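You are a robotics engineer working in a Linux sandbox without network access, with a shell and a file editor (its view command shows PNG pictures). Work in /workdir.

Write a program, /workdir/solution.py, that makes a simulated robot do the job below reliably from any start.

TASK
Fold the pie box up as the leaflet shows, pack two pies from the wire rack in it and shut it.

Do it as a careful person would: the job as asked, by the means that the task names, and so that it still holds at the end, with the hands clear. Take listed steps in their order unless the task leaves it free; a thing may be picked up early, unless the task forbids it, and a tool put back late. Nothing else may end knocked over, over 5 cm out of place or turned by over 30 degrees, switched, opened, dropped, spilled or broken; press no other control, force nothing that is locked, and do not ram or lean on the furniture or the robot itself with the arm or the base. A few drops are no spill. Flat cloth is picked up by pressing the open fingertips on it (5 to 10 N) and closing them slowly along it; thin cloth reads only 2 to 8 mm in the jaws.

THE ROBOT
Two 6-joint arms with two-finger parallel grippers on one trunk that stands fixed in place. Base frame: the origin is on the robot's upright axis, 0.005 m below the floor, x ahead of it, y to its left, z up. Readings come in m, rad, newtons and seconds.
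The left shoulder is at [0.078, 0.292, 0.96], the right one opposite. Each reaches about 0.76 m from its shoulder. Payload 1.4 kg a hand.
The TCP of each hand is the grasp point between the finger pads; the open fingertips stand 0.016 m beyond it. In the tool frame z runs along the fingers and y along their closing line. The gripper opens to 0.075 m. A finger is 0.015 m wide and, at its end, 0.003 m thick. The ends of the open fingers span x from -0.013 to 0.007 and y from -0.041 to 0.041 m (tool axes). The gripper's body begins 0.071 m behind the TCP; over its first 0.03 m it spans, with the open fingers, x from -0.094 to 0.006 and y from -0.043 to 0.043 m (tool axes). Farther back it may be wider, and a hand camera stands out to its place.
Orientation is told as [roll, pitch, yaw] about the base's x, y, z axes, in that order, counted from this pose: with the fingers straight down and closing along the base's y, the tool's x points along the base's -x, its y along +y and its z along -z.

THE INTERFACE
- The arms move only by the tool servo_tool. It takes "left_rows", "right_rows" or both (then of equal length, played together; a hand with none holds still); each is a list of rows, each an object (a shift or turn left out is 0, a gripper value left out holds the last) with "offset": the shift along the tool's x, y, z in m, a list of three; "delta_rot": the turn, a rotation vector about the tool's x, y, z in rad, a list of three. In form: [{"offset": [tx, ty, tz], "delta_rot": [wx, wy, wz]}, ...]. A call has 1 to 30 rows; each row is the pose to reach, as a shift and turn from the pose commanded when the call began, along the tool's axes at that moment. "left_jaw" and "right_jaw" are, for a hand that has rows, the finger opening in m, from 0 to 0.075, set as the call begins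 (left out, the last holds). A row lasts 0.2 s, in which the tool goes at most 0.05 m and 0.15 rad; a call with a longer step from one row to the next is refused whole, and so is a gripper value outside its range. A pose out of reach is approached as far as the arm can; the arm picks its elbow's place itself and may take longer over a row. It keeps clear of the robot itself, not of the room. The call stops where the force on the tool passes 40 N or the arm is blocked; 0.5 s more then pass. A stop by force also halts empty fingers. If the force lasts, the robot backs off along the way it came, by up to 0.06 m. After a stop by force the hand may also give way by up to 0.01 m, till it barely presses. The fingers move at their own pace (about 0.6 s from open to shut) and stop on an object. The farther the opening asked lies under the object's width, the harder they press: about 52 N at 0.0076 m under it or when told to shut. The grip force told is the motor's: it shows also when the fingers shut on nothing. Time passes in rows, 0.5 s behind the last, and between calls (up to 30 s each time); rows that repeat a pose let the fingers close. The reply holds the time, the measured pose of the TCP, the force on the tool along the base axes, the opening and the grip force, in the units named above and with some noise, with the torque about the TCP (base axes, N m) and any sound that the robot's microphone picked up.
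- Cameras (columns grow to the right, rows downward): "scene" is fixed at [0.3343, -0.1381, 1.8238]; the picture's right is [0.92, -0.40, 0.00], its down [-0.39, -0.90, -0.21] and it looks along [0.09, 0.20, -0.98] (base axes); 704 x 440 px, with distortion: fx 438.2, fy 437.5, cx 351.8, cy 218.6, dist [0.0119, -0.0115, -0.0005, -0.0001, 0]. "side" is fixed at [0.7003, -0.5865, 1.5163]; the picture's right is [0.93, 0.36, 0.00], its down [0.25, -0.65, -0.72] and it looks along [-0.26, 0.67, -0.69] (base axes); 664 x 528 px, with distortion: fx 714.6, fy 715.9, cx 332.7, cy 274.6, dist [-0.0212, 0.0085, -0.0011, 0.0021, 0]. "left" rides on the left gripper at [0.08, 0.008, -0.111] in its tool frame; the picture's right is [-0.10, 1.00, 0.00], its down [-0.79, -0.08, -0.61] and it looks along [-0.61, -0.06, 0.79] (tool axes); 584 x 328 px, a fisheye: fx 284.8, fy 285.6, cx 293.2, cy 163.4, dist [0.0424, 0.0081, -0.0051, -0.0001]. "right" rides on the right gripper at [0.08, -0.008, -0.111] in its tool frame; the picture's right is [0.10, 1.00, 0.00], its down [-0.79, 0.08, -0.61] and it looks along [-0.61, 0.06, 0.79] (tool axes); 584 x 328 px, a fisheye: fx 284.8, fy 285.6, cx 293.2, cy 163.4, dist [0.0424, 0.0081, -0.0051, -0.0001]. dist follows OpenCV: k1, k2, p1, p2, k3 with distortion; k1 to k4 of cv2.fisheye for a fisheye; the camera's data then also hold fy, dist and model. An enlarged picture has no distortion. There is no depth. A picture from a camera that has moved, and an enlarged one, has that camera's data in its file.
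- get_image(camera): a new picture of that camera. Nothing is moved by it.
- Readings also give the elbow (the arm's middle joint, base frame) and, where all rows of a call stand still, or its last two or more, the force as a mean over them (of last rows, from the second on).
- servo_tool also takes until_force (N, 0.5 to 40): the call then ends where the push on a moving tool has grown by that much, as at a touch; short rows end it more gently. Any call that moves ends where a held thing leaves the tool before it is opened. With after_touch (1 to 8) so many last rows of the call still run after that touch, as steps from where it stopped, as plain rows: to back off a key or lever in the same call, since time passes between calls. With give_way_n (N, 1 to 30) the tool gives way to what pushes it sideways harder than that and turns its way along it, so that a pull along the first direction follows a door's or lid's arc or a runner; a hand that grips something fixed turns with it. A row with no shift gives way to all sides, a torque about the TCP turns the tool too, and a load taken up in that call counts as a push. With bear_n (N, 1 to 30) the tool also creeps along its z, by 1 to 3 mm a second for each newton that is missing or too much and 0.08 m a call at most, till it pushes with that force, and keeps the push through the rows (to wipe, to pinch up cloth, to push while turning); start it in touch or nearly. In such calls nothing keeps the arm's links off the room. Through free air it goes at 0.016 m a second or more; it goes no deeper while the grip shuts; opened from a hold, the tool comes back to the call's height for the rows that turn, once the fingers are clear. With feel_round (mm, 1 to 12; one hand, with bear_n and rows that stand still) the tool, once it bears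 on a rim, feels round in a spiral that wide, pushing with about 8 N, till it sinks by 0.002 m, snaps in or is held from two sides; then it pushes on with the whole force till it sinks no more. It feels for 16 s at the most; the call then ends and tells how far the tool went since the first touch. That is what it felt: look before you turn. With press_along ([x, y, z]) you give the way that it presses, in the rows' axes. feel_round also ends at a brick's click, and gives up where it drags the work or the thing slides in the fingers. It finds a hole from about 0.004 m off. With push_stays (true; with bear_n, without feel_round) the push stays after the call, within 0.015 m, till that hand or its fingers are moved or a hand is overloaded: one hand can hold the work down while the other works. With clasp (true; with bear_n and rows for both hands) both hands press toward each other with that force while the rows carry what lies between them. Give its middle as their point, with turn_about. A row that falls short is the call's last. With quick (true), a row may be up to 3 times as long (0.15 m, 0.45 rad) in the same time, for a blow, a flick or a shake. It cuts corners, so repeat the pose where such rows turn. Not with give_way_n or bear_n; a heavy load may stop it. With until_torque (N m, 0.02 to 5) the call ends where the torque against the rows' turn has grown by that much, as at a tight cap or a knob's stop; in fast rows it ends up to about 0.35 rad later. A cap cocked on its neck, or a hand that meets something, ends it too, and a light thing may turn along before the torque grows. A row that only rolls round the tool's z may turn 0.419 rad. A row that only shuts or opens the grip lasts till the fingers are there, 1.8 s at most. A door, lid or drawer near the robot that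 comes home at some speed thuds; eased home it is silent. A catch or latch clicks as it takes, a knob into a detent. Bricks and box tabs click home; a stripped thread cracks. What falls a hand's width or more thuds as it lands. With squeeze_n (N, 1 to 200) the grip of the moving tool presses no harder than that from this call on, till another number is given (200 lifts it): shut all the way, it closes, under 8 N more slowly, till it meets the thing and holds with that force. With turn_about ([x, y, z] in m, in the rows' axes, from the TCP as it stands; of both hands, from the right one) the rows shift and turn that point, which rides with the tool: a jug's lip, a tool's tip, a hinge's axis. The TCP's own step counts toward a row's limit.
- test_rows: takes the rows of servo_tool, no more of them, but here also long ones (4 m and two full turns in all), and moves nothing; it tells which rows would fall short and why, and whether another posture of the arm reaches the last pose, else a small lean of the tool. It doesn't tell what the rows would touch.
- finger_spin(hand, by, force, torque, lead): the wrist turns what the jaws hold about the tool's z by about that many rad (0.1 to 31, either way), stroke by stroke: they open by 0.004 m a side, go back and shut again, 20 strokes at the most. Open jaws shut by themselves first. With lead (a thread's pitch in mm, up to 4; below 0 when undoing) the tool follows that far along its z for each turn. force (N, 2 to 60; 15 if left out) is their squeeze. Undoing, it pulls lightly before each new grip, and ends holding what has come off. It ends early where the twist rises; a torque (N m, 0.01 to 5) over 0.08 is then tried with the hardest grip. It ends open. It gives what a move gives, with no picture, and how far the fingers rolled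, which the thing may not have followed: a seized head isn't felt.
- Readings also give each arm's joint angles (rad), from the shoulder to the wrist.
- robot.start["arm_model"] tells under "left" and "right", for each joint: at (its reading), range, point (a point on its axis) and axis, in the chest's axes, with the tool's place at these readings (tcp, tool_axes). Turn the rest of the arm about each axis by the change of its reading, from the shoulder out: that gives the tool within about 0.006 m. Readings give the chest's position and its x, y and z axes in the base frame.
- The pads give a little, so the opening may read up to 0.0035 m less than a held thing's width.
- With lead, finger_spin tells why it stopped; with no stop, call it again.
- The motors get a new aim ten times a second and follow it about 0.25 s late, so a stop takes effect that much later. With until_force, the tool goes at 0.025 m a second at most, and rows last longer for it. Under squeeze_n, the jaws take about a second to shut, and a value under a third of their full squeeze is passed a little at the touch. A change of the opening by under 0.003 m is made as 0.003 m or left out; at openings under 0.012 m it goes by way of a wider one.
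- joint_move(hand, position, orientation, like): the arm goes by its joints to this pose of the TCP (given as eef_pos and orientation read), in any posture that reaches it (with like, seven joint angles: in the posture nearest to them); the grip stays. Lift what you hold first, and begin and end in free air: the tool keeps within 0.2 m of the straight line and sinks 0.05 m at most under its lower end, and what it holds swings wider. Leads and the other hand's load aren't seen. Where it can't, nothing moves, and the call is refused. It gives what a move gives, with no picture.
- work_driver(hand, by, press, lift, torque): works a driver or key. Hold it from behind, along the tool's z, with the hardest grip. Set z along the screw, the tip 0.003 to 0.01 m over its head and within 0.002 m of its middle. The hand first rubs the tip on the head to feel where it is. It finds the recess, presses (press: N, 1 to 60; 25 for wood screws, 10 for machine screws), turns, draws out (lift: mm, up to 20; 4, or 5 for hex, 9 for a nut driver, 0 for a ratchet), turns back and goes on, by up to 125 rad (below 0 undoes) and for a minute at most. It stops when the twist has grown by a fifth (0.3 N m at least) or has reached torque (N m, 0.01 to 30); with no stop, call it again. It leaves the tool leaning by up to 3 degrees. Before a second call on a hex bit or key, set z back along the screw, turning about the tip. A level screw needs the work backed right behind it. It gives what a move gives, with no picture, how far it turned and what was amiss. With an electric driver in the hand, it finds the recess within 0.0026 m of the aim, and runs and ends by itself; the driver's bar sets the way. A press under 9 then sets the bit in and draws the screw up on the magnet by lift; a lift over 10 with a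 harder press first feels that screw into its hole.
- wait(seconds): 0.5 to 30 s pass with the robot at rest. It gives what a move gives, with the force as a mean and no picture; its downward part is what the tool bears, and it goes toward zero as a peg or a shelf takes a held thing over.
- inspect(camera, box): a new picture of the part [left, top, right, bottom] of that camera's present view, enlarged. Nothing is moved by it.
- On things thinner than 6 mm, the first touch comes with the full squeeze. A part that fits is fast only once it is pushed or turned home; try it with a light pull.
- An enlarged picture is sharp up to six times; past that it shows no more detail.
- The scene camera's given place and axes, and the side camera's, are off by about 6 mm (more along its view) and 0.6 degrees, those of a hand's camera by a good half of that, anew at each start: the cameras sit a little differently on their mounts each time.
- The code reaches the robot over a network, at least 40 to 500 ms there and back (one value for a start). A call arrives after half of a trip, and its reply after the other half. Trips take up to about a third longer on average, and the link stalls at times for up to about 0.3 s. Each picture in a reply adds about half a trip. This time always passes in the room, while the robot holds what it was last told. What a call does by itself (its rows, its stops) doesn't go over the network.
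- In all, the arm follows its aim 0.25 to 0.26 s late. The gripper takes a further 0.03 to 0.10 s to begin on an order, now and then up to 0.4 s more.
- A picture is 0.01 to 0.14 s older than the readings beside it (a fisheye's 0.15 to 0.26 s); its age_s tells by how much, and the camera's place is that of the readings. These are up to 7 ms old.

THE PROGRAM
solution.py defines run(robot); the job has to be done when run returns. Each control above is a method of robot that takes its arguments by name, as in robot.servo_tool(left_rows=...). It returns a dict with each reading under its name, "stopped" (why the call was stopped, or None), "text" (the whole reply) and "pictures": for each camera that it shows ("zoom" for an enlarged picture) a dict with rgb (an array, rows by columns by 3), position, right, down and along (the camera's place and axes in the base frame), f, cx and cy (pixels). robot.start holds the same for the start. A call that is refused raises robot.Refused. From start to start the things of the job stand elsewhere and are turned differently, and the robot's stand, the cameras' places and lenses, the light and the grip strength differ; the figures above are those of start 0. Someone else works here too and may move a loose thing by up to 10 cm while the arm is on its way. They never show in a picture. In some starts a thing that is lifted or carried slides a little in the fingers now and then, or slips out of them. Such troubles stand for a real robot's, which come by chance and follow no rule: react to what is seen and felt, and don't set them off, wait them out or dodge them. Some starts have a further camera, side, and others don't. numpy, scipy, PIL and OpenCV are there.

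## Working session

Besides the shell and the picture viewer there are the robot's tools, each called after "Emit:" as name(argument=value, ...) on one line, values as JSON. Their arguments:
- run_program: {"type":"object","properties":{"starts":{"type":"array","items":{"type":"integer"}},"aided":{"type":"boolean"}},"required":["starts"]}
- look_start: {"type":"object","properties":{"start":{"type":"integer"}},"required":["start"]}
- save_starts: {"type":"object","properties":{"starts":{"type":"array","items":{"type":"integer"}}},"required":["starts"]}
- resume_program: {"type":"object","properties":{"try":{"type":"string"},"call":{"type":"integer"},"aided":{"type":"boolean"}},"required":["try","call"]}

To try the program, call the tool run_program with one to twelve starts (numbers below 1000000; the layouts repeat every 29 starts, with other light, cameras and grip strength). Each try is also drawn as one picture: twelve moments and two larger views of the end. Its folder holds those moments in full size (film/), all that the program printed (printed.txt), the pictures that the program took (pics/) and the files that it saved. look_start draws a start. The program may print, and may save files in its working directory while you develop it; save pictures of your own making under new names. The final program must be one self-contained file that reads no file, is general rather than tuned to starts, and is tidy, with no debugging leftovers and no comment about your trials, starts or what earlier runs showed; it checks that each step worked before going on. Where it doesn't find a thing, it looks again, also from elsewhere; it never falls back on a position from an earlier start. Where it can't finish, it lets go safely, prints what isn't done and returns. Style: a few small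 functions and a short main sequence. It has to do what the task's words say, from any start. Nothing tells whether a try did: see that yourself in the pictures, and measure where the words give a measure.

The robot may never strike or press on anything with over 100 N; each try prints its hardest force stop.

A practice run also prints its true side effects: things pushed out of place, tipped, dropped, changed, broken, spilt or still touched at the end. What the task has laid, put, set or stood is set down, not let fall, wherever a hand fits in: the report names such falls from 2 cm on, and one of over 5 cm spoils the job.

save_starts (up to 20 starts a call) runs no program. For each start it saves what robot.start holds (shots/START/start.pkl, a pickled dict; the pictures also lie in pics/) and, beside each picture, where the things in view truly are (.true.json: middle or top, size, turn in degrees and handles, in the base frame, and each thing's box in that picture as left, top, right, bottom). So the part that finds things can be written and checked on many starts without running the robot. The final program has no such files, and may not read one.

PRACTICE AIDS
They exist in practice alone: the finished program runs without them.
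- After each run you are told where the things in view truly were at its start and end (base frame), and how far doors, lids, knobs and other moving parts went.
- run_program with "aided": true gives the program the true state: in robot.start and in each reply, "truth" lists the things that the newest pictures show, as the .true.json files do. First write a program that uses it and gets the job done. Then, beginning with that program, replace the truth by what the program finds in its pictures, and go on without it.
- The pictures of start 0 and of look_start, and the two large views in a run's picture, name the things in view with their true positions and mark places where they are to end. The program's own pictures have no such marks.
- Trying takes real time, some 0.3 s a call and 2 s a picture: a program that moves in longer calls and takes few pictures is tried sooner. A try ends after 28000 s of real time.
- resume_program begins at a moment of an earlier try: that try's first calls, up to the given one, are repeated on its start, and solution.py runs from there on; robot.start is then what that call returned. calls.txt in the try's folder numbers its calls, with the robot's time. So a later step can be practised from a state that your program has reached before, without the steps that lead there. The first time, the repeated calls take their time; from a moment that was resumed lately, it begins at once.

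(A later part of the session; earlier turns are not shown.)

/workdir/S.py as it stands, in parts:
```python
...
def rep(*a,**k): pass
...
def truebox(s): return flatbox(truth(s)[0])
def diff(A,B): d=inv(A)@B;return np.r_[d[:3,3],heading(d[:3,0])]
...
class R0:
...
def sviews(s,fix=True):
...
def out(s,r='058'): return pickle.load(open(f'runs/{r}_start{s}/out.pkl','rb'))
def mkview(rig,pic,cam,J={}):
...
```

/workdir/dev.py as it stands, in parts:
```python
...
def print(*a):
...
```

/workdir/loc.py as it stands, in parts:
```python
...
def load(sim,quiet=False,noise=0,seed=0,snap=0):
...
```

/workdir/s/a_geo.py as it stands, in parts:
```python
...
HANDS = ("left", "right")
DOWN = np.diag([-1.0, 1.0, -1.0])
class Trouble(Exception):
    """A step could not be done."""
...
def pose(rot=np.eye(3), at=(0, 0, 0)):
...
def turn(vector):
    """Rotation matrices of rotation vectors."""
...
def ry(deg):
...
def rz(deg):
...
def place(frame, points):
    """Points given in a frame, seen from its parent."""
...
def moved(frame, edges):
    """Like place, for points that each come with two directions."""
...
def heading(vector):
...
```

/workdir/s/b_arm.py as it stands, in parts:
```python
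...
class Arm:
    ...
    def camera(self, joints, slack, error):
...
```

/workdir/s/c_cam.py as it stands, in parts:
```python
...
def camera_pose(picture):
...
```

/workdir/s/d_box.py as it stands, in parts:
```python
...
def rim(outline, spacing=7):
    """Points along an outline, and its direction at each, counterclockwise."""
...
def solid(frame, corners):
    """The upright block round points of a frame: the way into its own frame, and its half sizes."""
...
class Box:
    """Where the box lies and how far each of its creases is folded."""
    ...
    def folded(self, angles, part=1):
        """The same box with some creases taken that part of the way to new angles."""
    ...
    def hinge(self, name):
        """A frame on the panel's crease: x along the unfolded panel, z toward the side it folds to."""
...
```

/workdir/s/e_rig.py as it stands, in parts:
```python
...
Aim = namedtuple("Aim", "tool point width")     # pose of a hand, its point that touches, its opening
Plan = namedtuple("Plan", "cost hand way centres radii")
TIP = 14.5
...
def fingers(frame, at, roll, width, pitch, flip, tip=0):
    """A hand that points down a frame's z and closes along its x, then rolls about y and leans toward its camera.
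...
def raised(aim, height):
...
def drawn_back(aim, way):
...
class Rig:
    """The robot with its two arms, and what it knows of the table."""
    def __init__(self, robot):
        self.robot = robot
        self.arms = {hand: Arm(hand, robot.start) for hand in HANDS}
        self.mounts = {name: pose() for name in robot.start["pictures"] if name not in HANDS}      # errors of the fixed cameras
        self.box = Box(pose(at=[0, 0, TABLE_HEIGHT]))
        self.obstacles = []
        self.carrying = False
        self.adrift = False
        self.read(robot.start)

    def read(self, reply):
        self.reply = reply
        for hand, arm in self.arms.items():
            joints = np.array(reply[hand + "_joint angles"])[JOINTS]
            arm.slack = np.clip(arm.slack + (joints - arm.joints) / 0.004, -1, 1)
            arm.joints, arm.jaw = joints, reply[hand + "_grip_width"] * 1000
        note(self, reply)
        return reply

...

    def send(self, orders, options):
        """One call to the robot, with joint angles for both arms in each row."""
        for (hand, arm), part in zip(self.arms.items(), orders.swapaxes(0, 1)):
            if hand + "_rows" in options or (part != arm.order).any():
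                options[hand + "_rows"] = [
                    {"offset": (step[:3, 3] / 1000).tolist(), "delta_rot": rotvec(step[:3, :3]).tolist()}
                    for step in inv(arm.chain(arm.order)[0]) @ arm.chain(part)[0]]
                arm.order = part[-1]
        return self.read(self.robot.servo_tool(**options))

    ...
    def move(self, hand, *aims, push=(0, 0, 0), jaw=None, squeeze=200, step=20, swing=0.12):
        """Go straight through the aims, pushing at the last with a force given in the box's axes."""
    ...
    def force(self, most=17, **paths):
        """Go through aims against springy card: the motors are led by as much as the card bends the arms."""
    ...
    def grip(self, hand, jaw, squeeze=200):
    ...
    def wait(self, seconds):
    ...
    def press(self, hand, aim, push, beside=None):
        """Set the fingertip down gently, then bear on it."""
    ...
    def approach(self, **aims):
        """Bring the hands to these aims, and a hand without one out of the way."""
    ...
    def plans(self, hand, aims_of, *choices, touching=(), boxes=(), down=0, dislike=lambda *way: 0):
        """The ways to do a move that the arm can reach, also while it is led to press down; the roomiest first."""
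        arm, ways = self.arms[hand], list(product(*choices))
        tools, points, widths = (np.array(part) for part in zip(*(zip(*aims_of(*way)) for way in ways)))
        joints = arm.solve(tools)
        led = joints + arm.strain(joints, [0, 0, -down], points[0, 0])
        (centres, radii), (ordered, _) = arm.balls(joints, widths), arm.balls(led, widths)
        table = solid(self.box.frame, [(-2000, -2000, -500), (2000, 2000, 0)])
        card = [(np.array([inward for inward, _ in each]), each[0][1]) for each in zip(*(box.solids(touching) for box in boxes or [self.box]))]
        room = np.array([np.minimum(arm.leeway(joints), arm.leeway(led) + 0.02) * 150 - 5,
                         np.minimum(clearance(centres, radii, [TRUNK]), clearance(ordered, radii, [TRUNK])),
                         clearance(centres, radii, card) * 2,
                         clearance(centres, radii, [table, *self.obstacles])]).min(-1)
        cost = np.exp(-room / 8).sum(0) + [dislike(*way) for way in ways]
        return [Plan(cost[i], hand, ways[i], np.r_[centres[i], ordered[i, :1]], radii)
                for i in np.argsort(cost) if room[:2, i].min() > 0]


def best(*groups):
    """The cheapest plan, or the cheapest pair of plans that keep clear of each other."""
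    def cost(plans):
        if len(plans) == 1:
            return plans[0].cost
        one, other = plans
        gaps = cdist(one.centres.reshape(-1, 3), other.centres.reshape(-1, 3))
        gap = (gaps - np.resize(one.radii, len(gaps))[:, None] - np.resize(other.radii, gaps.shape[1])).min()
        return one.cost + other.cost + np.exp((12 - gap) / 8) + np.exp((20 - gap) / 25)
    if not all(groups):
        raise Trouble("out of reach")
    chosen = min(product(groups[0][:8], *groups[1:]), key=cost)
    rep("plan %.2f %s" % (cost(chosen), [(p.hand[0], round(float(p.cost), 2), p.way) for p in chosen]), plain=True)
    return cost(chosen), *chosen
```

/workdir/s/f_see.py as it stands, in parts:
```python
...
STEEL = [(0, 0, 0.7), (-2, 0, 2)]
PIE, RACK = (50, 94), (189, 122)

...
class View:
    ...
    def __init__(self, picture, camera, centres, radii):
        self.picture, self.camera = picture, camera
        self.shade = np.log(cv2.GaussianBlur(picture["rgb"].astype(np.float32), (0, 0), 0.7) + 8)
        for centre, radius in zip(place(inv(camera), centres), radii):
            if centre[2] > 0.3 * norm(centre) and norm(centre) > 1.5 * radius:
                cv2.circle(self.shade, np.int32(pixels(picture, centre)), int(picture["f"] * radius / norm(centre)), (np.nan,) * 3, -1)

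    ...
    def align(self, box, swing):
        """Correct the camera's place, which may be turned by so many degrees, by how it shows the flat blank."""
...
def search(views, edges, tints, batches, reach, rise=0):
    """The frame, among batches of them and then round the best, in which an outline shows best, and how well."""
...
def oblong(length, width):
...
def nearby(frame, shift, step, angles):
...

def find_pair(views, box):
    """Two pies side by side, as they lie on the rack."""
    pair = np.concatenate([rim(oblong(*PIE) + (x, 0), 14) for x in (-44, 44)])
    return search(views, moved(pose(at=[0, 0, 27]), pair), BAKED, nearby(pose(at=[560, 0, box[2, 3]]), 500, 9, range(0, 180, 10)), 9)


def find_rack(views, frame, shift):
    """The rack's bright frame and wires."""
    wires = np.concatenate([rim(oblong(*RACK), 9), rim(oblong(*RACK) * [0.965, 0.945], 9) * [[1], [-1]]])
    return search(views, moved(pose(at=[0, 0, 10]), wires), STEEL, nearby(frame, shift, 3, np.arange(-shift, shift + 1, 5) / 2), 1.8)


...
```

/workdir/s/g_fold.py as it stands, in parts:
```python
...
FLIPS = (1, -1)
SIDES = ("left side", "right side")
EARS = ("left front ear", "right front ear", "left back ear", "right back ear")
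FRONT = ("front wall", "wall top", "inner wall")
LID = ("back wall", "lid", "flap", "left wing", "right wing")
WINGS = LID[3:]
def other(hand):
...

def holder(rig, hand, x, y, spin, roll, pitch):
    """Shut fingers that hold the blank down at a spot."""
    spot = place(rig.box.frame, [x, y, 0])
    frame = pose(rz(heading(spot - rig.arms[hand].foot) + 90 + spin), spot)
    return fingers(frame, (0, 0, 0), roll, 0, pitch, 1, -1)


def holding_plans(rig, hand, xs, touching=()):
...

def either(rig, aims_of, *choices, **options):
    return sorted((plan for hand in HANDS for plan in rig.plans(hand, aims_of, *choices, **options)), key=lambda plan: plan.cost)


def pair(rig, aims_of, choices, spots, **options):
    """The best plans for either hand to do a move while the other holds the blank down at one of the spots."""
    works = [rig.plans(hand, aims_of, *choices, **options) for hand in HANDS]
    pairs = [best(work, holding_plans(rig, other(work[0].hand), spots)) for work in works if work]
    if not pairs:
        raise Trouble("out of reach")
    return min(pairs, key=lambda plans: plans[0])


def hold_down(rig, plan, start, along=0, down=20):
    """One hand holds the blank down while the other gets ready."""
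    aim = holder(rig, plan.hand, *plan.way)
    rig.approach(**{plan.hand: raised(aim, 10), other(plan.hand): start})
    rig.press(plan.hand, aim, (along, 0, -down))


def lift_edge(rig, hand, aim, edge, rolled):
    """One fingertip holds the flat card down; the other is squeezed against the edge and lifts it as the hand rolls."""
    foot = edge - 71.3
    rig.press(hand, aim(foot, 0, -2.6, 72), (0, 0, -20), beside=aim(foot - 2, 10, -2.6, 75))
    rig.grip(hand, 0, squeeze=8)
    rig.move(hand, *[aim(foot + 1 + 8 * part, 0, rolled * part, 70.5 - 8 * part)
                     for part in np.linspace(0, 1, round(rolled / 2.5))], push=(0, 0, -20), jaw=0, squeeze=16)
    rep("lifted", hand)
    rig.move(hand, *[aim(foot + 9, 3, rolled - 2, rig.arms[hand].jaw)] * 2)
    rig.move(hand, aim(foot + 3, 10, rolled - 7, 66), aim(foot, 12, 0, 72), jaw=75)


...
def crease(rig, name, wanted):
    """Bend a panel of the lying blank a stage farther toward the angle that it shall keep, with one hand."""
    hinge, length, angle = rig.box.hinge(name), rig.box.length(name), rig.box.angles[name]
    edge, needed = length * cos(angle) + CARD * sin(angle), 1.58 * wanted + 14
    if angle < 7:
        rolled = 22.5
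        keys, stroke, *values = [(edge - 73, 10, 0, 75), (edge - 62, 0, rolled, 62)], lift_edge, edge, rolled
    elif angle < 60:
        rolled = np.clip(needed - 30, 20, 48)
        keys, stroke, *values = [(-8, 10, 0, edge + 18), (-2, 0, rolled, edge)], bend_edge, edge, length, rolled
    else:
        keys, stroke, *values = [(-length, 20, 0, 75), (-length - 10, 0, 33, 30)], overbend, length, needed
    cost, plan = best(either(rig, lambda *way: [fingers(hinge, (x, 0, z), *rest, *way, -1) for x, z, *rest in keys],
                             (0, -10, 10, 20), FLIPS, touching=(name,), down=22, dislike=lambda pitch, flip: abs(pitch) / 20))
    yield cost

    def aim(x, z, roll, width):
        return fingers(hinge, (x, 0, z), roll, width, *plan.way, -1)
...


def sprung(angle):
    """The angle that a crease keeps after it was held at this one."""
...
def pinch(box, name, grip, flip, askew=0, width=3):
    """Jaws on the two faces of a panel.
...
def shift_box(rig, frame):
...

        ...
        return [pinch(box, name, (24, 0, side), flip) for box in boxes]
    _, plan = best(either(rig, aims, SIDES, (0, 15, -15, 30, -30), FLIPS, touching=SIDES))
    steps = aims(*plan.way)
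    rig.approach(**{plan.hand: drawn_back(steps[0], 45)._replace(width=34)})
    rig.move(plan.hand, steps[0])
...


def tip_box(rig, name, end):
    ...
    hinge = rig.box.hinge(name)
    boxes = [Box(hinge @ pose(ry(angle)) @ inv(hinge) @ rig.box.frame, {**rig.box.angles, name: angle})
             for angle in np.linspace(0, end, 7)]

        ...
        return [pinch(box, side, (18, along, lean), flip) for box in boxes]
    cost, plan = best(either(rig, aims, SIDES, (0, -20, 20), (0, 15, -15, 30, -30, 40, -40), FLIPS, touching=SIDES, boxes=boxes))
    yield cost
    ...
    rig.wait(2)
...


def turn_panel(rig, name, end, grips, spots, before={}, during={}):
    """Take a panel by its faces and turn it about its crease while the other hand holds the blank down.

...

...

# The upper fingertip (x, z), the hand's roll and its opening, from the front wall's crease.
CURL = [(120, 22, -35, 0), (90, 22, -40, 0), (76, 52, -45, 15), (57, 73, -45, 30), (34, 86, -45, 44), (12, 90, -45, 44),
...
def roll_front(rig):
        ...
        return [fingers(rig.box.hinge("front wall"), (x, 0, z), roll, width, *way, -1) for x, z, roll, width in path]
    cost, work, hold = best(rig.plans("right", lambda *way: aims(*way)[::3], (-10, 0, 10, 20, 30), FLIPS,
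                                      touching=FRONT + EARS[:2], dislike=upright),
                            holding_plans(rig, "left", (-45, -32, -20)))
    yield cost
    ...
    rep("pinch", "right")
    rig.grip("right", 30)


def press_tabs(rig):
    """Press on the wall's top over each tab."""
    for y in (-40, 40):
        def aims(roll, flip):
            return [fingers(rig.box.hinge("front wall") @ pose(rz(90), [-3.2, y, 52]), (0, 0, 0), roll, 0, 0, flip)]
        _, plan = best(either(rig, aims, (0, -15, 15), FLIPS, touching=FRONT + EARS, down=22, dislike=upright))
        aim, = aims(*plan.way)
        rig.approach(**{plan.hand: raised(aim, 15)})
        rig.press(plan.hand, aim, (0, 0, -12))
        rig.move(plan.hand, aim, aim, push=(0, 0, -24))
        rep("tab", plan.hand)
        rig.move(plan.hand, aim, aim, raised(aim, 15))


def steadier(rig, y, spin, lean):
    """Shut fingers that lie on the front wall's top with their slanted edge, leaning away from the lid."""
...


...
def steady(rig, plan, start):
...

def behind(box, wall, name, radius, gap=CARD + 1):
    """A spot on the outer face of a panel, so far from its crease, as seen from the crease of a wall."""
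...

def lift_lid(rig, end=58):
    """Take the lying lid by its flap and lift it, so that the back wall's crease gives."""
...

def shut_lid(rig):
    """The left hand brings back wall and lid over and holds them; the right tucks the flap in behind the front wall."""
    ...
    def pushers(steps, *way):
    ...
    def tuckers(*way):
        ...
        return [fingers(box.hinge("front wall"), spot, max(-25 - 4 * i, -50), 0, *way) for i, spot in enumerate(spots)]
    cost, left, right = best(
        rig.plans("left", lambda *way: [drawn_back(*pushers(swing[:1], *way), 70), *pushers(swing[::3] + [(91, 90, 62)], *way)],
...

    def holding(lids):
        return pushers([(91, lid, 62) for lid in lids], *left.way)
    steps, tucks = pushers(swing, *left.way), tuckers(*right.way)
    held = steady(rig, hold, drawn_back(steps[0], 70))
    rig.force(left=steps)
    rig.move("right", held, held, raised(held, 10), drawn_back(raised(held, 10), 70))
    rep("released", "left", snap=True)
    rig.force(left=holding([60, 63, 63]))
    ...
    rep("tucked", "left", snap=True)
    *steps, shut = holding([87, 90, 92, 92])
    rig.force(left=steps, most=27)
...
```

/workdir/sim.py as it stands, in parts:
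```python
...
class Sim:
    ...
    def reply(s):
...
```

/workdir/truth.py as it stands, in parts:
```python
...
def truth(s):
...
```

View /workdir/v/a.jpg

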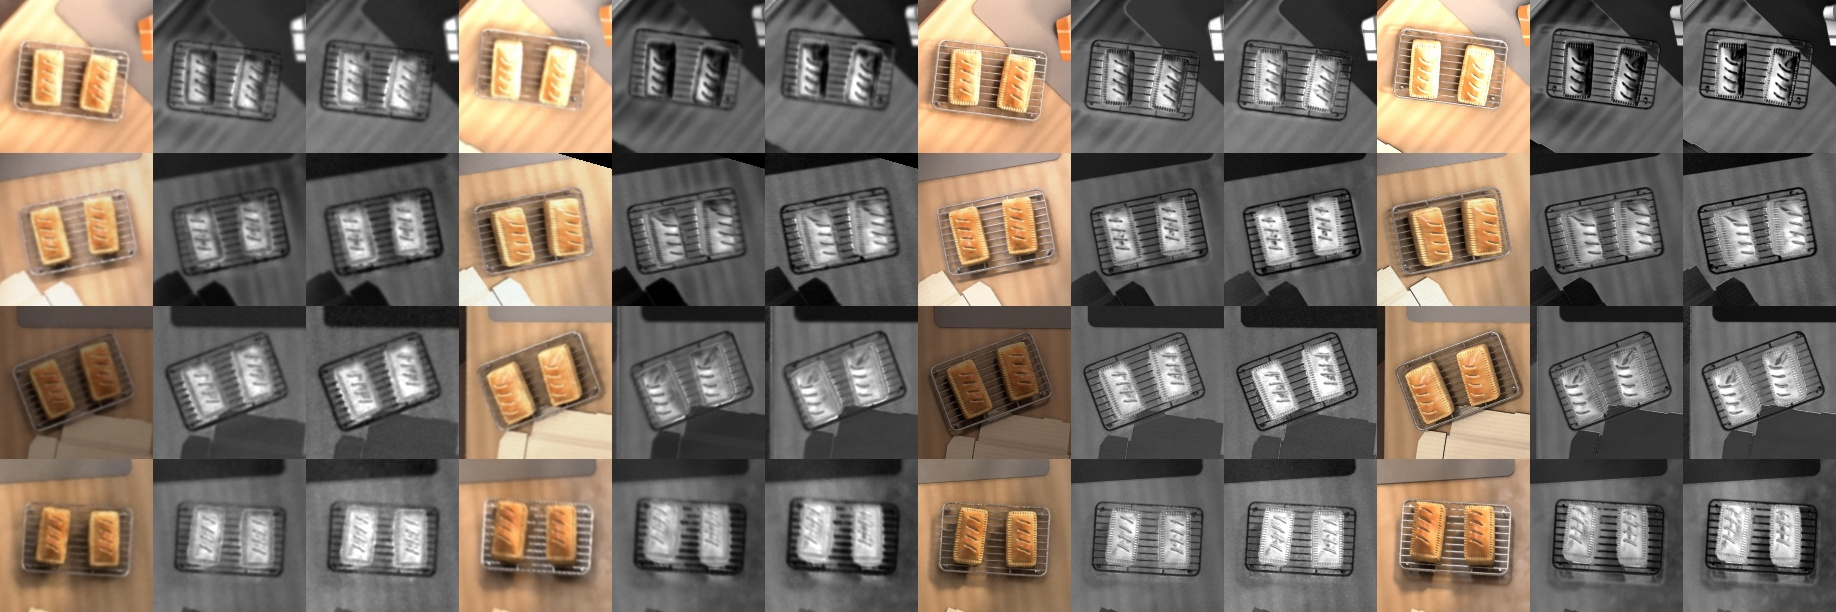

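```bash
cd /workdir && python3 - <<'E'
s=open('s/f_see.py').read()
s=s.replace('''        self.shade = np.log(cv2.GaussianBlur(picture["rgb"].astype(np.float32), (0, 0), 0.7) + 8)
''','''        shade = np.log(cv2.GaussianBlur(picture["rgb"].astype(np.float32), (0, 0), 0.7) + 8)
        brush = np.ones([int(picture["f"] / 220) * 2 + 1] * 2)
        self.shade = np.dstack([shade, cv2.dilate(cv2.morphologyEx(shade[..., 2] - shade[..., 0], cv2.MORPH_TOPHAT, brush), brush)])
''').replace("(np.nan,) * 3","(np.nan,) * 4")
a=s.index('# Mixes');b=s.index('PIE, RACK')
s=s[:a]+'''# What tells a thing from its surroundings: mixes of the logarithms of red, green and blue, and of thin grey lines.
PALE = [(0, 0, 1, 0), (-1, 0, 1, 0)]
WOODEN = [(0, 0.5, 0, 0), (0, 1, -1, 0)]
BAKED = [(0.5, 0, -0.25, 0)]
WIRY, STEEL = [(0, 0, 0, 1.5)], [(-1, 0, 1, 0)]
'''+s[b:]
a=s.index('def find_pair');b=s.index('def find_rack')
s=s[:a]+'''def spot_rack(views, height):
    return search(views, rim(oblong(*RACK) * 1.05, 14), WIRY, nearby(pose(at=[520, 0, height + 10]), 450, 9, range(0, 180, 7)), 9)


'''+s[b:]
s=s.replace("moved(pose(at=[0, 0, 10]), wires)","wires")
open('s/f_see.py','w').write(s)
E
sed -i 's/(np.nan,) \* 3/(np.nan,) * 4/' s/c_cam.py; sed -i 's/i=sample(v.shade,v.spots(P))/i=sample(v.shade,v.spots(P))[...,:3]/' S.py
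cat > x.py <<'E'
from S import *
from multiprocessing import Pool
import warnings;warnings.simplefilter('ignore')
C=pickle.load(open('cal58.pkl','rb'))
def d(a,b): e=diff(a,b)[[0,1,3]];e[2]=(e[2]+90)%180-90;return e.round(1)
VAR=list(product([[(.5,0,-.25,0)],[(.25,0,-.12,0)],[(.3,0,-.25,0)],[(.1,.3,-.3,0)]],(20,25),(1,.96)))
def one(s):
    o=out(s);rig=Rig(R0(o['start']));B=truebox(s);rig.box=Box(B);txt=str(s);t=time.time()
    for p,c in zip(o['Z'],list(rig.mounts)):
        v=mkview(rig,p,c,o['J']);v.align(rig.box,2);rig.mounts[c]=v.camera@inv(camera_pose(p))
    V,Z=[[mkview(rig,p,c,o['J']) for p,c in zip(o[k],rig.mounts)] for k in('V','ZP')]
    F,q=spot_rack(V,B[2,3]);R,qr=find_rack(Z,F,18)
    T=[pose(rz(p['yaw']),np.array(p['centre'])*1000) for p in o['pies']]
    txt+=' spot %.2f rack %.2f %s'%(q,qr,d(F,R))+str([d(R,x) for x in T]);E=[]
    for ti,z,k in VAR:
        P=[search(Z,rim(oblong(*PIE)*k,4),ti,nearby(R@pose(at=[x,0,z-10]),20,5,range(0,180,8)),7) for x in(-44,44)]
        E.append([np.r_[min((d(x,p) for x in T),key=norm),q] for p,q in P])
    return txt,E
R=Pool(2).map(one,C)
for r in R: print(r[0].replace('array',''))
E=np.concatenate([r[1] for r in R],1)
for v,e in zip(VAR,E): print(v,np.sqrt((e**2).mean(0)),np.abs(e).max(0)[:3],e[:,3].min().round(2))
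def two(s):
    V=sviews(s);T,p=truth(s);F,q=spot_rack(V,truebox(s)[2,3]);return s,int(norm(F[:2,3]-np.mean([x['centre'][:2] for x in p],0)*1000)),round(float(q),2)
print(Pool(2).map(two,range(40)))
E
python3 x.py
```

```text
2 spot 0.46 rack 0.76 [-1.3 -4.9 -0.4][([42.3, -0.3, -3.1]), ([-45.6,   0.2,   3.9])]
3 spot 0.74 rack 0.82 [-1.7 -0.5 -0. ][([-44.9,   1.2,   4.1]), ([43.4,  1.6, -2.9])]
5 spot 0.67 rack 0.70 [ 0.9 -0.3  0.1][([43.8, -3. ,  4.2]), ([-44.8,  -2.6,  -2.8])]
12 spot 0.48 rack 0.73 [ 0.6 -2.3  0.5][([-44.1,  -0.4,   3.7]), ([43.2, -1. , -3.3])]
15 spot 0.75 rack 0.78 [-0.9  0.7 -0.2][([44.3,  1.4, -3. ]), ([-43.4,   1.6,   4. ])]
21 spot 0.46 rack 0.73 [-1.7  2.  -0.7][([-42.9,   1.8,   3.6]), ([44.8,  2.1, -3.4])]
27 spot 0.68 rack 0.81 [ 0.  -1.   0.1][([44.7,  0.4,  3.6]), ([-43.4,   0. ,  -3.4])]
30 spot 0.59 rack 0.80 [ 0.4 -0.5 -0.2][([-43.1,  -2. ,   3.9]), ([45. , -1.7, -3.1])]
([(0.5, 0, -0.25, 0)], 20, 1) [1.18 1.42 0.88 0.76] [2.1 3.5 1.7] 0.41
([(0.5, 0, -0.25, 0)], 20, 0.96) [1.92 3.04 0.83 0.62] [3.2 5.2 1.6] 0.4
([(0.5, 0, -0.25, 0)], 25, 1) [1.89 2.22 0.76 0.74] [3.3 4.4 1.8] 0.45
([(0.5, 0, -0.25, 0)], 25, 0.96) [2.21 2.5  0.76 0.66] [4.  5.4 1.4] 0.39
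([(0.25, 0, -0.12, 0)], 20, 1) [1.62 1.51 0.74 0.45] [2.6 3.6 1.3] 0.23
([(0.25, 0, -0.12, 0)], 20, 0.96) [2.72 3.48 1.04 0.37] [6.7 5.7 2. ] 0.23
([(0.25, 0, -0.12, 0)], 25, 1) [2.12 2.39 0.95 0.44] [4.  4.7 2.2] 0.25
([(0.25, 0, -0.12, 0)], 25, 0.96) [2.16 2.66 0.88 0.38] [4.  5.4 2.3] 0.22
([(0.3, 0, -0.25, 0)], 20, 1) [3.89 2.75 1.73 0.37] [8.4 6.5 4.5] 0.16
([(0.3, 0, -0.25, 0)], 20, 0.96) [4.52 4.87 1.24 0.34] [9.2 8.  2.4] 0.19
([(0.3, 0, -0.25, 0)], 25, 1) [4.19 3.41 1.58 0.35] [10.4  5.4  3.1] 0.2
([(0.3, 0, -0.25, 0)], 25, 0.96) [4.5  4.55 1.94 0.32] [7.9 7.2 4.1] 0.2
([(0.1, 0.3, -0.3, 0)], 20, 1) [1.48 1.66 0.8  0.47] [3.  3.8 1.9] 0.27
([(0.1, 0.3, -0.3, 0)], 20, 0.96) [3.41 3.92 0.86 0.39] [7.1 5.7 1.8] 0.27
([(0.1, 0.3, -0.3, 0)], 25, 1) [2.2  2.52 0.74 0.46] [3.5 4.3 1.5] 0.29
([(0.1, 0.3, -0.3, 0)], 25, 0.96) [2.15 2.9  0.87 0.39] [4.  5.4 1.6] 0.25
[(0, 2, 0.56), (1, 13, 0.26), (2, 10, 0.43), (3, 2, 0.53), (4, 8, 0.35), (5, 8, 0.51), (6, 3, 0.72), (7, 1, 0.69), (8, 3, 0.42), (9, 13, 0.54), (10, 7, 0.42), (11, 12, 0.42), (12, 261, 0.33), (13, 2, 0.51), (14, 7, 0.49), (15, 3, 0.41), (16, 6, 0.73), (17, 1, 0.66), (18, 5, 0.61), (19, 4, 0.33), (20, 7, 0.41), (21, 19, 0.35), (22, 4, 0.52), (23, 17, 0.39), (24, 4, 0.5), (25, 5, 0.42), (26, 4, 0.63), (27, 7, 0.46), (28, 17, 0.57), (29, 6, 0.48), (30, 6, 0.33), (31, 11, 0.56), (32, 14, 0.52), (33, 15, 0.43), (34, 3, 0.55), (35, 2, 0.4), (36, 3, 0.47), (37, 5, 0.47), (38, 4, 0.46), (39, 3, 0.53)]
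```

```bash
cd /workdir && python3 - <<'E'
s=open('s/e_rig.py').read()
s=s.replace('"cost hand way centres radii"','"cost hand way aims centres radii"')
s=s.replace('''        tools, points, widths = (np.array(part) for part in zip(*(zip(*aims_of(*way)) for way in ways)))
''','''        aims = [aims_of(*way) for way in ways]
        tools, points, widths = (np.array(part) for part in zip(*(zip(*each) for each in aims)))
''').replace("Plan(cost[i], hand, ways[i], np","Plan(cost[i], hand, ways[i], aims[i], np")
s=s.replace("        self.obstacles = []\n","        self.brink = self.leaflet = self.rack = None\n        self.clicks = 0\n")
s=s.replace("[table, *self.obstacles]","[table, *self.obstacles(touching)]")
s=s.replace('''    def send(self''','''    def obstacles(self, but=()):
        things = {"leaflet": solid(self.leaflet @ pose(ry(15)), [(0, -215, 0), (200, 215, 300)]),
                  "rack": solid(self.rack, [(-96, -62, -20), (96, 62, 30)])}
        return [block for name, block in things.items() if name not in but]

    def send(self''')
s=s.replace('''        self.reply = reply
''','''        self.reply = reply
        self.clicks += reply["text"].count("click")
''')
open('s/e_rig.py','w').write(s)

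s=open('s/g_fold.py').read()
def cut(a,b,new=''):
    global s
    i=s.index(a);j=s.index(b,i);s=s[:i]+new+s[j:]
cut('def holder(','def either(','''def holding_plans(rig, hand, xs):
    """Shut fingers that hold the blank down at a spot."""
    def aims(x, y, spin, roll, pitch):
        spot = place(rig.box.frame, [x, y, 0])
        aim = fingers(pose(rz(heading(spot - rig.arms[hand].foot) + 90 + spin), spot), (0, 0, 0), roll, 0, pitch, 1, -1)
        return [aim, raised(aim, 50)]
    return rig.plans(hand, aims, xs, (-35, 0, 35), (-90, -45, 0, 45, 90), (-35, -18, 0, 18, 35), (0, 15, 30), down=20,
                     dislike=lambda x, y, spin, roll, pitch: (y / 150) ** 2 + (roll ** 2 + pitch ** 2) / 8000
                     + 20 * (place(inv(rig.brink) @ rig.box.frame, [x, y, 0])[0] < 25))


def steadying_plans(rig):
    """Shut fingers that lie on the front wall's top with their slanted edge, leaning away from the lid."""
    def aims(y, spin, lean):
        point = np.array([-14.0, 0, 3.5])
        aim = Aim(rig.box.frame @ pose(rz(spin) @ DOWN @ ry(lean), [65, y, 53]) @ pose(at=-point), point, 0)
        return [aim, raised(aim, 40)]
    return rig.plans("right", aims, (0, -25, 25), (0, -20, 20, -40, 40), (55, 48), touching=FRONT + EARS, down=20,
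                     dislike=lambda y, spin, lean: (y / 80) ** 2 + (spin / 80) ** 2)


''')
cut('def pair(','def lift_edge(','''def hold_down(rig, plan, start, along=0, down=20):
    """One hand holds the box down while the other gets ready."""
    rig.approach(**{plan.hand: raised(plan.aims[0], 12), other(plan.hand): start})
    rig.press(plan.hand, plan.aims[0], (along, 0, -down))


def ease_off(rig, plan):
    rig.move(plan.hand, plan.aims[0], plan.aims[0], raised(plan.aims[0], 15))


''')
cut('def steadier(','def behind(')
cut('def lift_lid(','def shut_lid(')
cut('def turn_panel(','# The upper fingertip','''def turn_panel(rig, name, ends, grips, touching=()):
    """Take a panel by its faces and turn it about its crease while the other hand holds the box down.

    Jaws that start askew turn the panel as they shut, which spares the wrist some of the turn.
    """
    box, start = rig.box, rig.box.angles[name]
    spots = [-30, 0, 30] + [-200, -150, -95] * int(box.angles["back wall"] < 6) + [95, 160] * int(box.angles["front wall"] < 6)

    def aims(end, grip, flip, askew, count=5):
        ready = pinch(box, name, grip, flip, askew, 34 + 0.8 * askew)
        return [drawn_back(ready, 45), ready] + [pinch(box.folded({name: angle}), name, grip, flip)
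                                                 for angle in np.linspace(start + askew, end, count)]

    def dislike(end, grip, flip, askew):
        return ends.index(end) + grips.index(grip) / len(grips) / 3 + askew / 150
    works = [rig.plans(hand, aims, ends, grips, FLIPS, (0, 25, 45), touching=(name, *touching), dislike=dislike) for hand in HANDS]
    cost, work, hold = best(*((work, holding_plans(rig, other(work[0].hand), spots)) for work in works if work))
    yield cost
    (end, grip, flip, askew), (back, ready, taken, *turned) = work.way, aims(*work.way, 10)
    hold_down(rig, hold, back, down=16)
    rig.move(work.hand, ready)
    rep("ready", work.hand, snap=True)
    rig.move(work.hand, taken, step=8, jaw=20 + askew / 4)
    rig.grip(work.hand, 0)
    rep("shut", work.hand)
    rig.move(work.hand, *turned, swing=0.13)
    rig.force(**{work.hand: turned[-1:] * 2})
    rig.wait(2)
    rep("turned", work.hand, snap=True)
    rig.box = box.folded({name: sprung(end)})
    eased = [pinch(box.folded({name: angle}), name, grip, flip) for angle in np.linspace(end, max(sprung(end), start + askew), 9)]
    rig.move(work.hand, *eased, swing=0.14)
    rig.grip(work.hand, 18)
    rig.move(work.hand, drawn_back(eased[-1], 45))
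    ease_off(rig, hold)


def fold_in(rig, name):
    """Fold an ear or a wing so far over that it stays square; where the wrist can't turn that far, part of the way."""
    up = np.sign(rig.box.hinge(name)[2, 1])
    radius, along, touching = (43, 5, ()) if name in EARS else (31, 5, LID[1:3])
    return turn_panel(rig, name, [160, 105][:1 + (rig.box.angles[name] < 30)],
                      [(radius, along * up, (90 + lean) * up) for lean in (0, -10, 10, -20, 20, -30)], touching)


def fold_flap(rig):
    """The flap is left springy, so that it clamps the shut lid."""
    return turn_panel(rig, "flap", [104], [(20, 0, side) for side in (0, 20, -20, 40, -40, 60, -60)])


''')
s=s.replace("{**rig.box.angles, name: angle})\n             for angle in np.linspace(0, end, 7)]","{**rig.box.angles, name: max(angle, rig.box.angles[name])})\n             for angle in np.linspace(0, end, round(end / 8))]")
s=s.replace('''    _, plan = best(either(rig, aims, SIDES, (0, 15, -15, 30, -30), FLIPS, touching=SIDES))
    steps = aims(*plan.way)
''','''    standing = [name for name in SIDES if rig.box.angles[name] > 55]
    _, plan = best([either(rig, aims, standing, (0, 15, -15, 30, -30), FLIPS, touching=SIDES, boxes=boxes)])
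    steps = plan.aims
''').replace('''    yield cost
    steps = aims(*plan.way)
''','''    yield cost
    steps = plan.aims
''')
s=s.replace("best(either(rig, lambda","best([either(rig, lambda").replace("abs(pitch) / 20))","abs(pitch) / 20)])")
s=s.replace("best(either(rig, aims, SIDES, (0, -20","best([either(rig, aims, SIDES, (0, -20").replace("touching=SIDES, boxes=boxes))","touching=SIDES, boxes=boxes)])")
s=s.replace('best(rig.plans("right", lambda *way: aims(*way)[::3]','best([rig.plans("right", lambda *way: aims(*way)[::3]').replace('(-45, -32, -20)))','(-45, -32, -20))])')
s=s.replace('''    rig.grip("right", 30)
''','''    rig.grip("right", 30)
    rig.box = rig.box.folded(dict.fromkeys(FRONT, 90))
    ease_off(rig, hold)
''')
cut('def press_tabs','def behind','''def press_tabs(rig):
    """Press on the wall's top over each tab."""
    def aims(roll, flip):
        return [fingers(rig.box.hinge("front wall") @ pose(rz(90), [-3.2, y, 52]), (0, 0, 0), roll, 0, 0, flip) for y in (-40, 40)]
    cost, plan = best([either(rig, aims, (0, -15, 15), FLIPS, touching=FRONT + EARS, down=22, dislike=upright)])
    yield cost
    rig.approach(**{plan.hand: raised(plan.aims[0], 15)})
    for aim in plan.aims:
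        rig.press(plan.hand, aim, (0, 0, -12))
        rig.move(plan.hand, aim, aim, push=(0, 0, -24))
        rep("tab", plan.hand)
        rig.move(plan.hand, aim, aim, raised(aim, 15))


''')
cut('    cost, left, right = best(','    def holding(lids','''    cost, left, right = best([
        rig.plans("left", lambda *way: [drawn_back(*pushers(swing[:1], *way), 70), *pushers(swing[::3] + [(91, 90, 62)], *way)],
                  (0, 15, -15, 30, -30), FLIPS, touching=LID + EARS, dislike=upright),
        rig.plans("right", lambda *way: tuckers(*way)[::6], (0, 15, -15, 30, -30), FLIPS, touching=FRONT + EARS, dislike=upright)])
    more, _, hold = best([[left], steadying_plans(rig)])
    yield max(cost, more)

''')
s=s.replace('held = steady(rig, hold, drawn_back(steps[0], 70))','hold_down(rig, hold, drawn_back(steps[0], 70), along=-5, down=18)')
s=s.replace('''    rig.move("right", held, held, raised(held, 10), drawn_back(raised(held, 10), 70))
''','''    ease_off(rig, hold)
    rig.move("right", drawn_back(raised(hold.aims[0], 15), 70))
''')
s=s[:s.index('    *steps, shut = holding')]+'''    *steps, shut = holding([87, 89])
    rig.force(left=[*steps, shut], most=27)
    rig.wait(5)
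    rep("pressed", "left", snap=True)
    rig.move("left", shut, shut, raised(shut, 30), step=5)
    rig.box = box.folded(dict.fromkeys(LID, 90))
    rep("up", "left", snap=True)


'''
open('s/g_fold.py','w').write(s)
s=open('s/e_rig.py').read()
s=s.replace('''def best(*groups):
    """The cheapest plan, or the cheapest pair of plans that keep clear of each other."""''','''def best(*options):
    """The cheapest plan, or pair of plans that keep clear of each other; an option lists the plans for one hand or for both."""''')
s=s.replace('''    if not all(groups):
        raise Trouble("out of reach")
    chosen = min(product(groups[0][:8], *groups[1:]), key=cost)
''','''    chosen = min((plans for first, *rest in options for plans in product(first[:8], *rest)), key=cost, default=None)
    if not chosen:
        raise Trouble("out of reach")
''')
open('s/e_rig.py','w').write(s)
E
cat > x.py <<'E'
import S
from S import *
from multiprocessing import Pool
def seq():
    A={}
    for n in SIDES:
        for a in(0,13,38,70): yield n[0]+'s%d'%a,{**A,n:a},crease,(n,88)
        A[n]=87.5
    for n in EARS: yield ''.join(w[0] for w in n.split()),dict(A),fold_in,(n,);A[n]=91
    yield 'tipF',dict(A),tip_box,('front wall',55);A['front wall']=27
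    yield 'roll',dict(A),roll_front,();A|=dict.fromkeys(FRONT,90)
    yield 'tabs',dict(A),press_tabs,()
    yield 'tipB',dict(A),tip_box,('back wall',88);A['back wall']=45
    for n in WINGS: yield n[0]+'w',dict(A),fold_in,(n,);yield n[0]+'w2',{**A,n:55},fold_in,(n,);A[n]=91
    yield 'flap',dict(A),fold_flap,();A['flap']=55
    yield 'shut',dict(A),shut_lid,()
def one(c):
    rig=Rig(R0(start(1)));rig.leaflet=rig.rack=pose(at=[3000,0,0]);rig.brink=pose();o=[];t=time.time()
    for nm,A,f,a in seq():
        rig.box=Box(pose(rz(c[2]),[c[0],c[1],730]),A)
        try: o.append(next(f(rig,*a)))
        except Trouble: o.append(np.inf)
    return o
if __name__=='__main__':
  C=[(x,y,h) for h in(-110,-90,-70,-50) for x in(320,360,400,440) for y in(20,100,180,260)]
  R=Pool(2).map(one,C);pickle.dump((C,R),open('map.pkl','wb'))
  print(' '.join(s[0] for s in seq()))
  for c,o in zip(C,R): print(*c,':',' '.join('-' if v>99 else '%.0f'%v for v in o))
E
time python3 x.py
```

```text
ls0 ls13 ls38 ls70 rs0 rs13 rs38 rs70 lfe rfe lbe rbe tipF roll tabs tipB lw lw2 rw rw2 flap shut
320 20 -110 : - - - 0 0 0 0 0 - 1 1 1 0 - 0 1 1 - 1 0 1 1
320 100 -110 : - - - 2 0 1 1 1 - 1 1 1 0 - 0 0 0 0 - - 1 2
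320 180 -110 : - - - 2 0 1 1 2 - 1 1 1 0 - 0 0 1 0 - - 1 -
320 260 -110 : - - - 1 0 1 1 1 - 24 1 1 0 - 0 - 2 - - - 2 -
360 20 -110 : 0 - 1 1 0 0 0 0 1 1 0 1 0 - 0 1 1 - - - 1 1
360 100 -110 : 0 2 1 0 0 0 0 0 2 1 0 1 0 3 0 0 0 0 - - 1 1
360 180 -110 : 0 1 1 0 0 0 0 0 2 2 0 1 0 3 0 0 1 1 - - 1 -
360 260 -110 : 0 1 1 0 0 0 0 0 2 14 0 1 0 - 0 0 2 - - - 2 -
400 20 -110 : 0 1 1 1 0 1 1 0 1 1 0 1 0 1 0 6 1 - - - 1 1
400 100 -110 : 0 2 2 1 0 0 0 0 1 1 0 1 0 1 0 0 1 1 - - 1 1
400 180 -110 : 0 2 2 0 0 0 0 0 1 10 0 1 0 2 0 0 2 - - - 1 -
400 260 -110 : 0 0 0 0 0 0 0 0 1 14 0 1 0 - 0 0 2 - - - 1 -
440 20 -110 : 0 1 2 2 1 2 2 1 1 1 0 2 0 1 0 1 1 - - - 1 1
440 100 -110 : 0 - - - 0 - 1 0 1 1 0 1 0 1 0 0 1 - - - 1 1
440 180 -110 : 0 - - - 0 0 0 0 1 2 0 1 0 2 0 0 2 - - - 1 -
440 260 -110 : 0 2 2 0 0 0 0 0 1 5 0 1 0 - 0 - 3 - - - 2 -
320 20 -90 : - - - 0 0 0 0 0 1 0 1 1 0 1 0 3 2 - 1 - - 1
320 100 -90 : - - - 0 0 0 0 0 2 1 1 1 0 1 0 16 2 - 1 0 5 1
320 180 -90 : - - - 0 0 0 1 0 24 1 1 1 0 2 0 1 2 1 1 0 4 2
320 260 -90 : - - - 0 0 1 1 1 29 13 1 1 0 - 0 0 1 1 - - 4 -
360 20 -90 : 0 1 1 1 0 0 0 0 1 0 1 0 0 1 0 3 1 0 1 - 2 1
360 100 -90 : 0 1 1 0 0 0 0 0 1 1 1 1 0 1 0 16 1 - 1 0 2 1
360 180 -90 : 0 0 0 0 0 0 0 0 2 2 0 1 0 1 0 1 1 0 1 0 2 1
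360 260 -90 : 0 0 0 0 0 0 0 0 2 5 0 1 0 - 0 0 1 1 - - 2 2
400 20 -90 : 0 2 2 1 1 1 1 0 0 0 1 0 0 1 0 3 1 0 1 - 1 1
400 100 -90 : 0 1 1 1 0 0 0 0 0 1 0 0 0 1 0 2 1 2 1 0 1 1
400 180 -90 : 0 1 1 0 0 0 0 0 1 3 0 0 0 1 0 0 1 1 - - 1 1
400 260 -90 : 0 1 1 0 0 0 0 0 1 2 0 0 0 - 0 0 1 1 - - 2 -
440 20 -90 : 0 - - - 1 1 1 1 0 1 1 1 0 1 0 3 1 0 1 - 1 1
440 100 -90 : 0 - - 1 0 0 0 0 1 1 0 0 0 1 0 1 1 - - 0 1 1
440 180 -90 : 0 - - 1 0 0 0 0 1 2 0 0 0 1 0 11 1 - - - 1 1
440 260 -90 : 0 - - 0 0 0 0 0 1 1 0 0 0 - 0 0 2 - - - 2 -
320 20 -70 : 1 - - 0 0 0 0 0 1 1 - 1 0 2 0 4 - - 1 1 - -
320 100 -70 : 1 - - 0 0 0 0 0 1 1 - 1 1 1 0 3 - - 1 - - -
320 180 -70 : 1 - - 0 0 0 0 0 1 2 - 1 0 2 0 17 - - 1 0 3 -
320 260 -70 : 1 - - 0 0 0 0 0 4 2 - 1 0 3 0 1 - - 1 0 2 -
360 20 -70 : 0 0 0 0 0 0 0 0 0 0 1 1 0 1 0 - - - 0 0 - 1
360 100 -70 : 0 0 0 0 0 0 0 0 0 1 1 1 0 2 0 3 - - 1 - 10 -
360 180 -70 : 0 0 0 0 0 0 0 0 1 2 1 1 0 2 0 3 - - 1 0 2 -
360 260 -70 : 0 0 0 0 0 0 0 0 1 2 1 1 0 2 0 1 2 - 1 0 2 -
400 20 -70 : 0 1 1 1 1 1 1 0 0 1 1 1 0 1 0 - - 1 0 0 - 1
400 100 -70 : 0 1 1 0 0 0 0 0 0 2 1 0 0 2 0 5 2 1 1 - 10 1
400 180 -70 : 0 0 1 0 0 0 0 0 1 2 1 0 0 2 0 3 2 1 1 0 11 1
400 260 -70 : 0 0 0 0 0 0 0 0 2 2 1 1 0 - 0 1 2 - 1 0 2 -
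440 20 -70 : 0 1 1 1 1 1 1 1 0 2 1 1 0 1 0 - 1 0 1 1 3 1
440 100 -70 : 0 1 1 1 1 1 1 0 0 2 1 0 0 2 0 3 2 0 1 - 3 1
440 180 -70 : 0 1 1 1 0 0 0 0 1 - 1 0 0 2 0 3 2 1 1 1 5 1
440 260 -70 : 0 1 1 0 0 0 0 0 4 2 1 0 0 - 0 16 2 - 1 1 2 -
320 20 -50 : - - - 1 0 0 0 0 1 1 - 1 0 2 0 - - - 2 - - -
320 100 -50 : - - - 1 0 0 0 0 1 2 - 1 0 3 0 5 - - 2 - - -
320 180 -50 : - - - 1 0 0 0 0 1 2 - 1 1 3 0 4 - - 2 - - -
320 260 -50 : - - - 0 0 0 0 0 1 2 - 1 0 4 0 16 - - 1 1 4 -
360 20 -50 : 0 0 0 0 0 0 0 0 1 2 - 1 0 2 0 - - - 1 - - -
360 100 -50 : 0 0 0 0 0 0 0 0 1 2 - 1 0 2 0 3 - - 1 - - -
360 180 -50 : 0 0 0 0 0 0 0 0 0 2 - 1 0 2 0 3 - - 1 - - -
360 260 -50 : 0 0 0 0 0 0 0 0 1 2 - 1 0 - 0 3 - - 1 1 3 -
400 20 -50 : 0 0 0 0 0 0 0 0 0 2 1 1 0 2 0 - - - 0 0 - -
400 100 -50 : 0 0 0 0 0 0 0 0 0 3 1 1 0 2 0 5 - - 0 0 - -
400 180 -50 : 0 0 0 0 0 0 0 0 1 2 1 1 0 2 0 3 - - 1 - - -
400 260 -50 : 0 0 0 0 0 0 0 0 5 2 1 1 0 - 0 3 - - 1 1 10 -
440 20 -50 : 0 1 1 1 1 1 1 1 0 - 1 1 0 2 0 - - 1 0 0 - 2
440 100 -50 : 0 1 1 0 0 0 0 0 0 - 1 1 0 2 1 - - 1 0 0 - 2
440 180 -50 : 0 0 0 0 0 0 0 0 1 - 1 1 0 - 0 40 - 1 1 1 - 2
440 260 -50 : 0 1 1 0 0 0 0 0 14 2 1 1 0 - 0 3 - 2 2 - 9 -
real	7m5.925s
user	12m33.517s
sys	0m12.565s
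```

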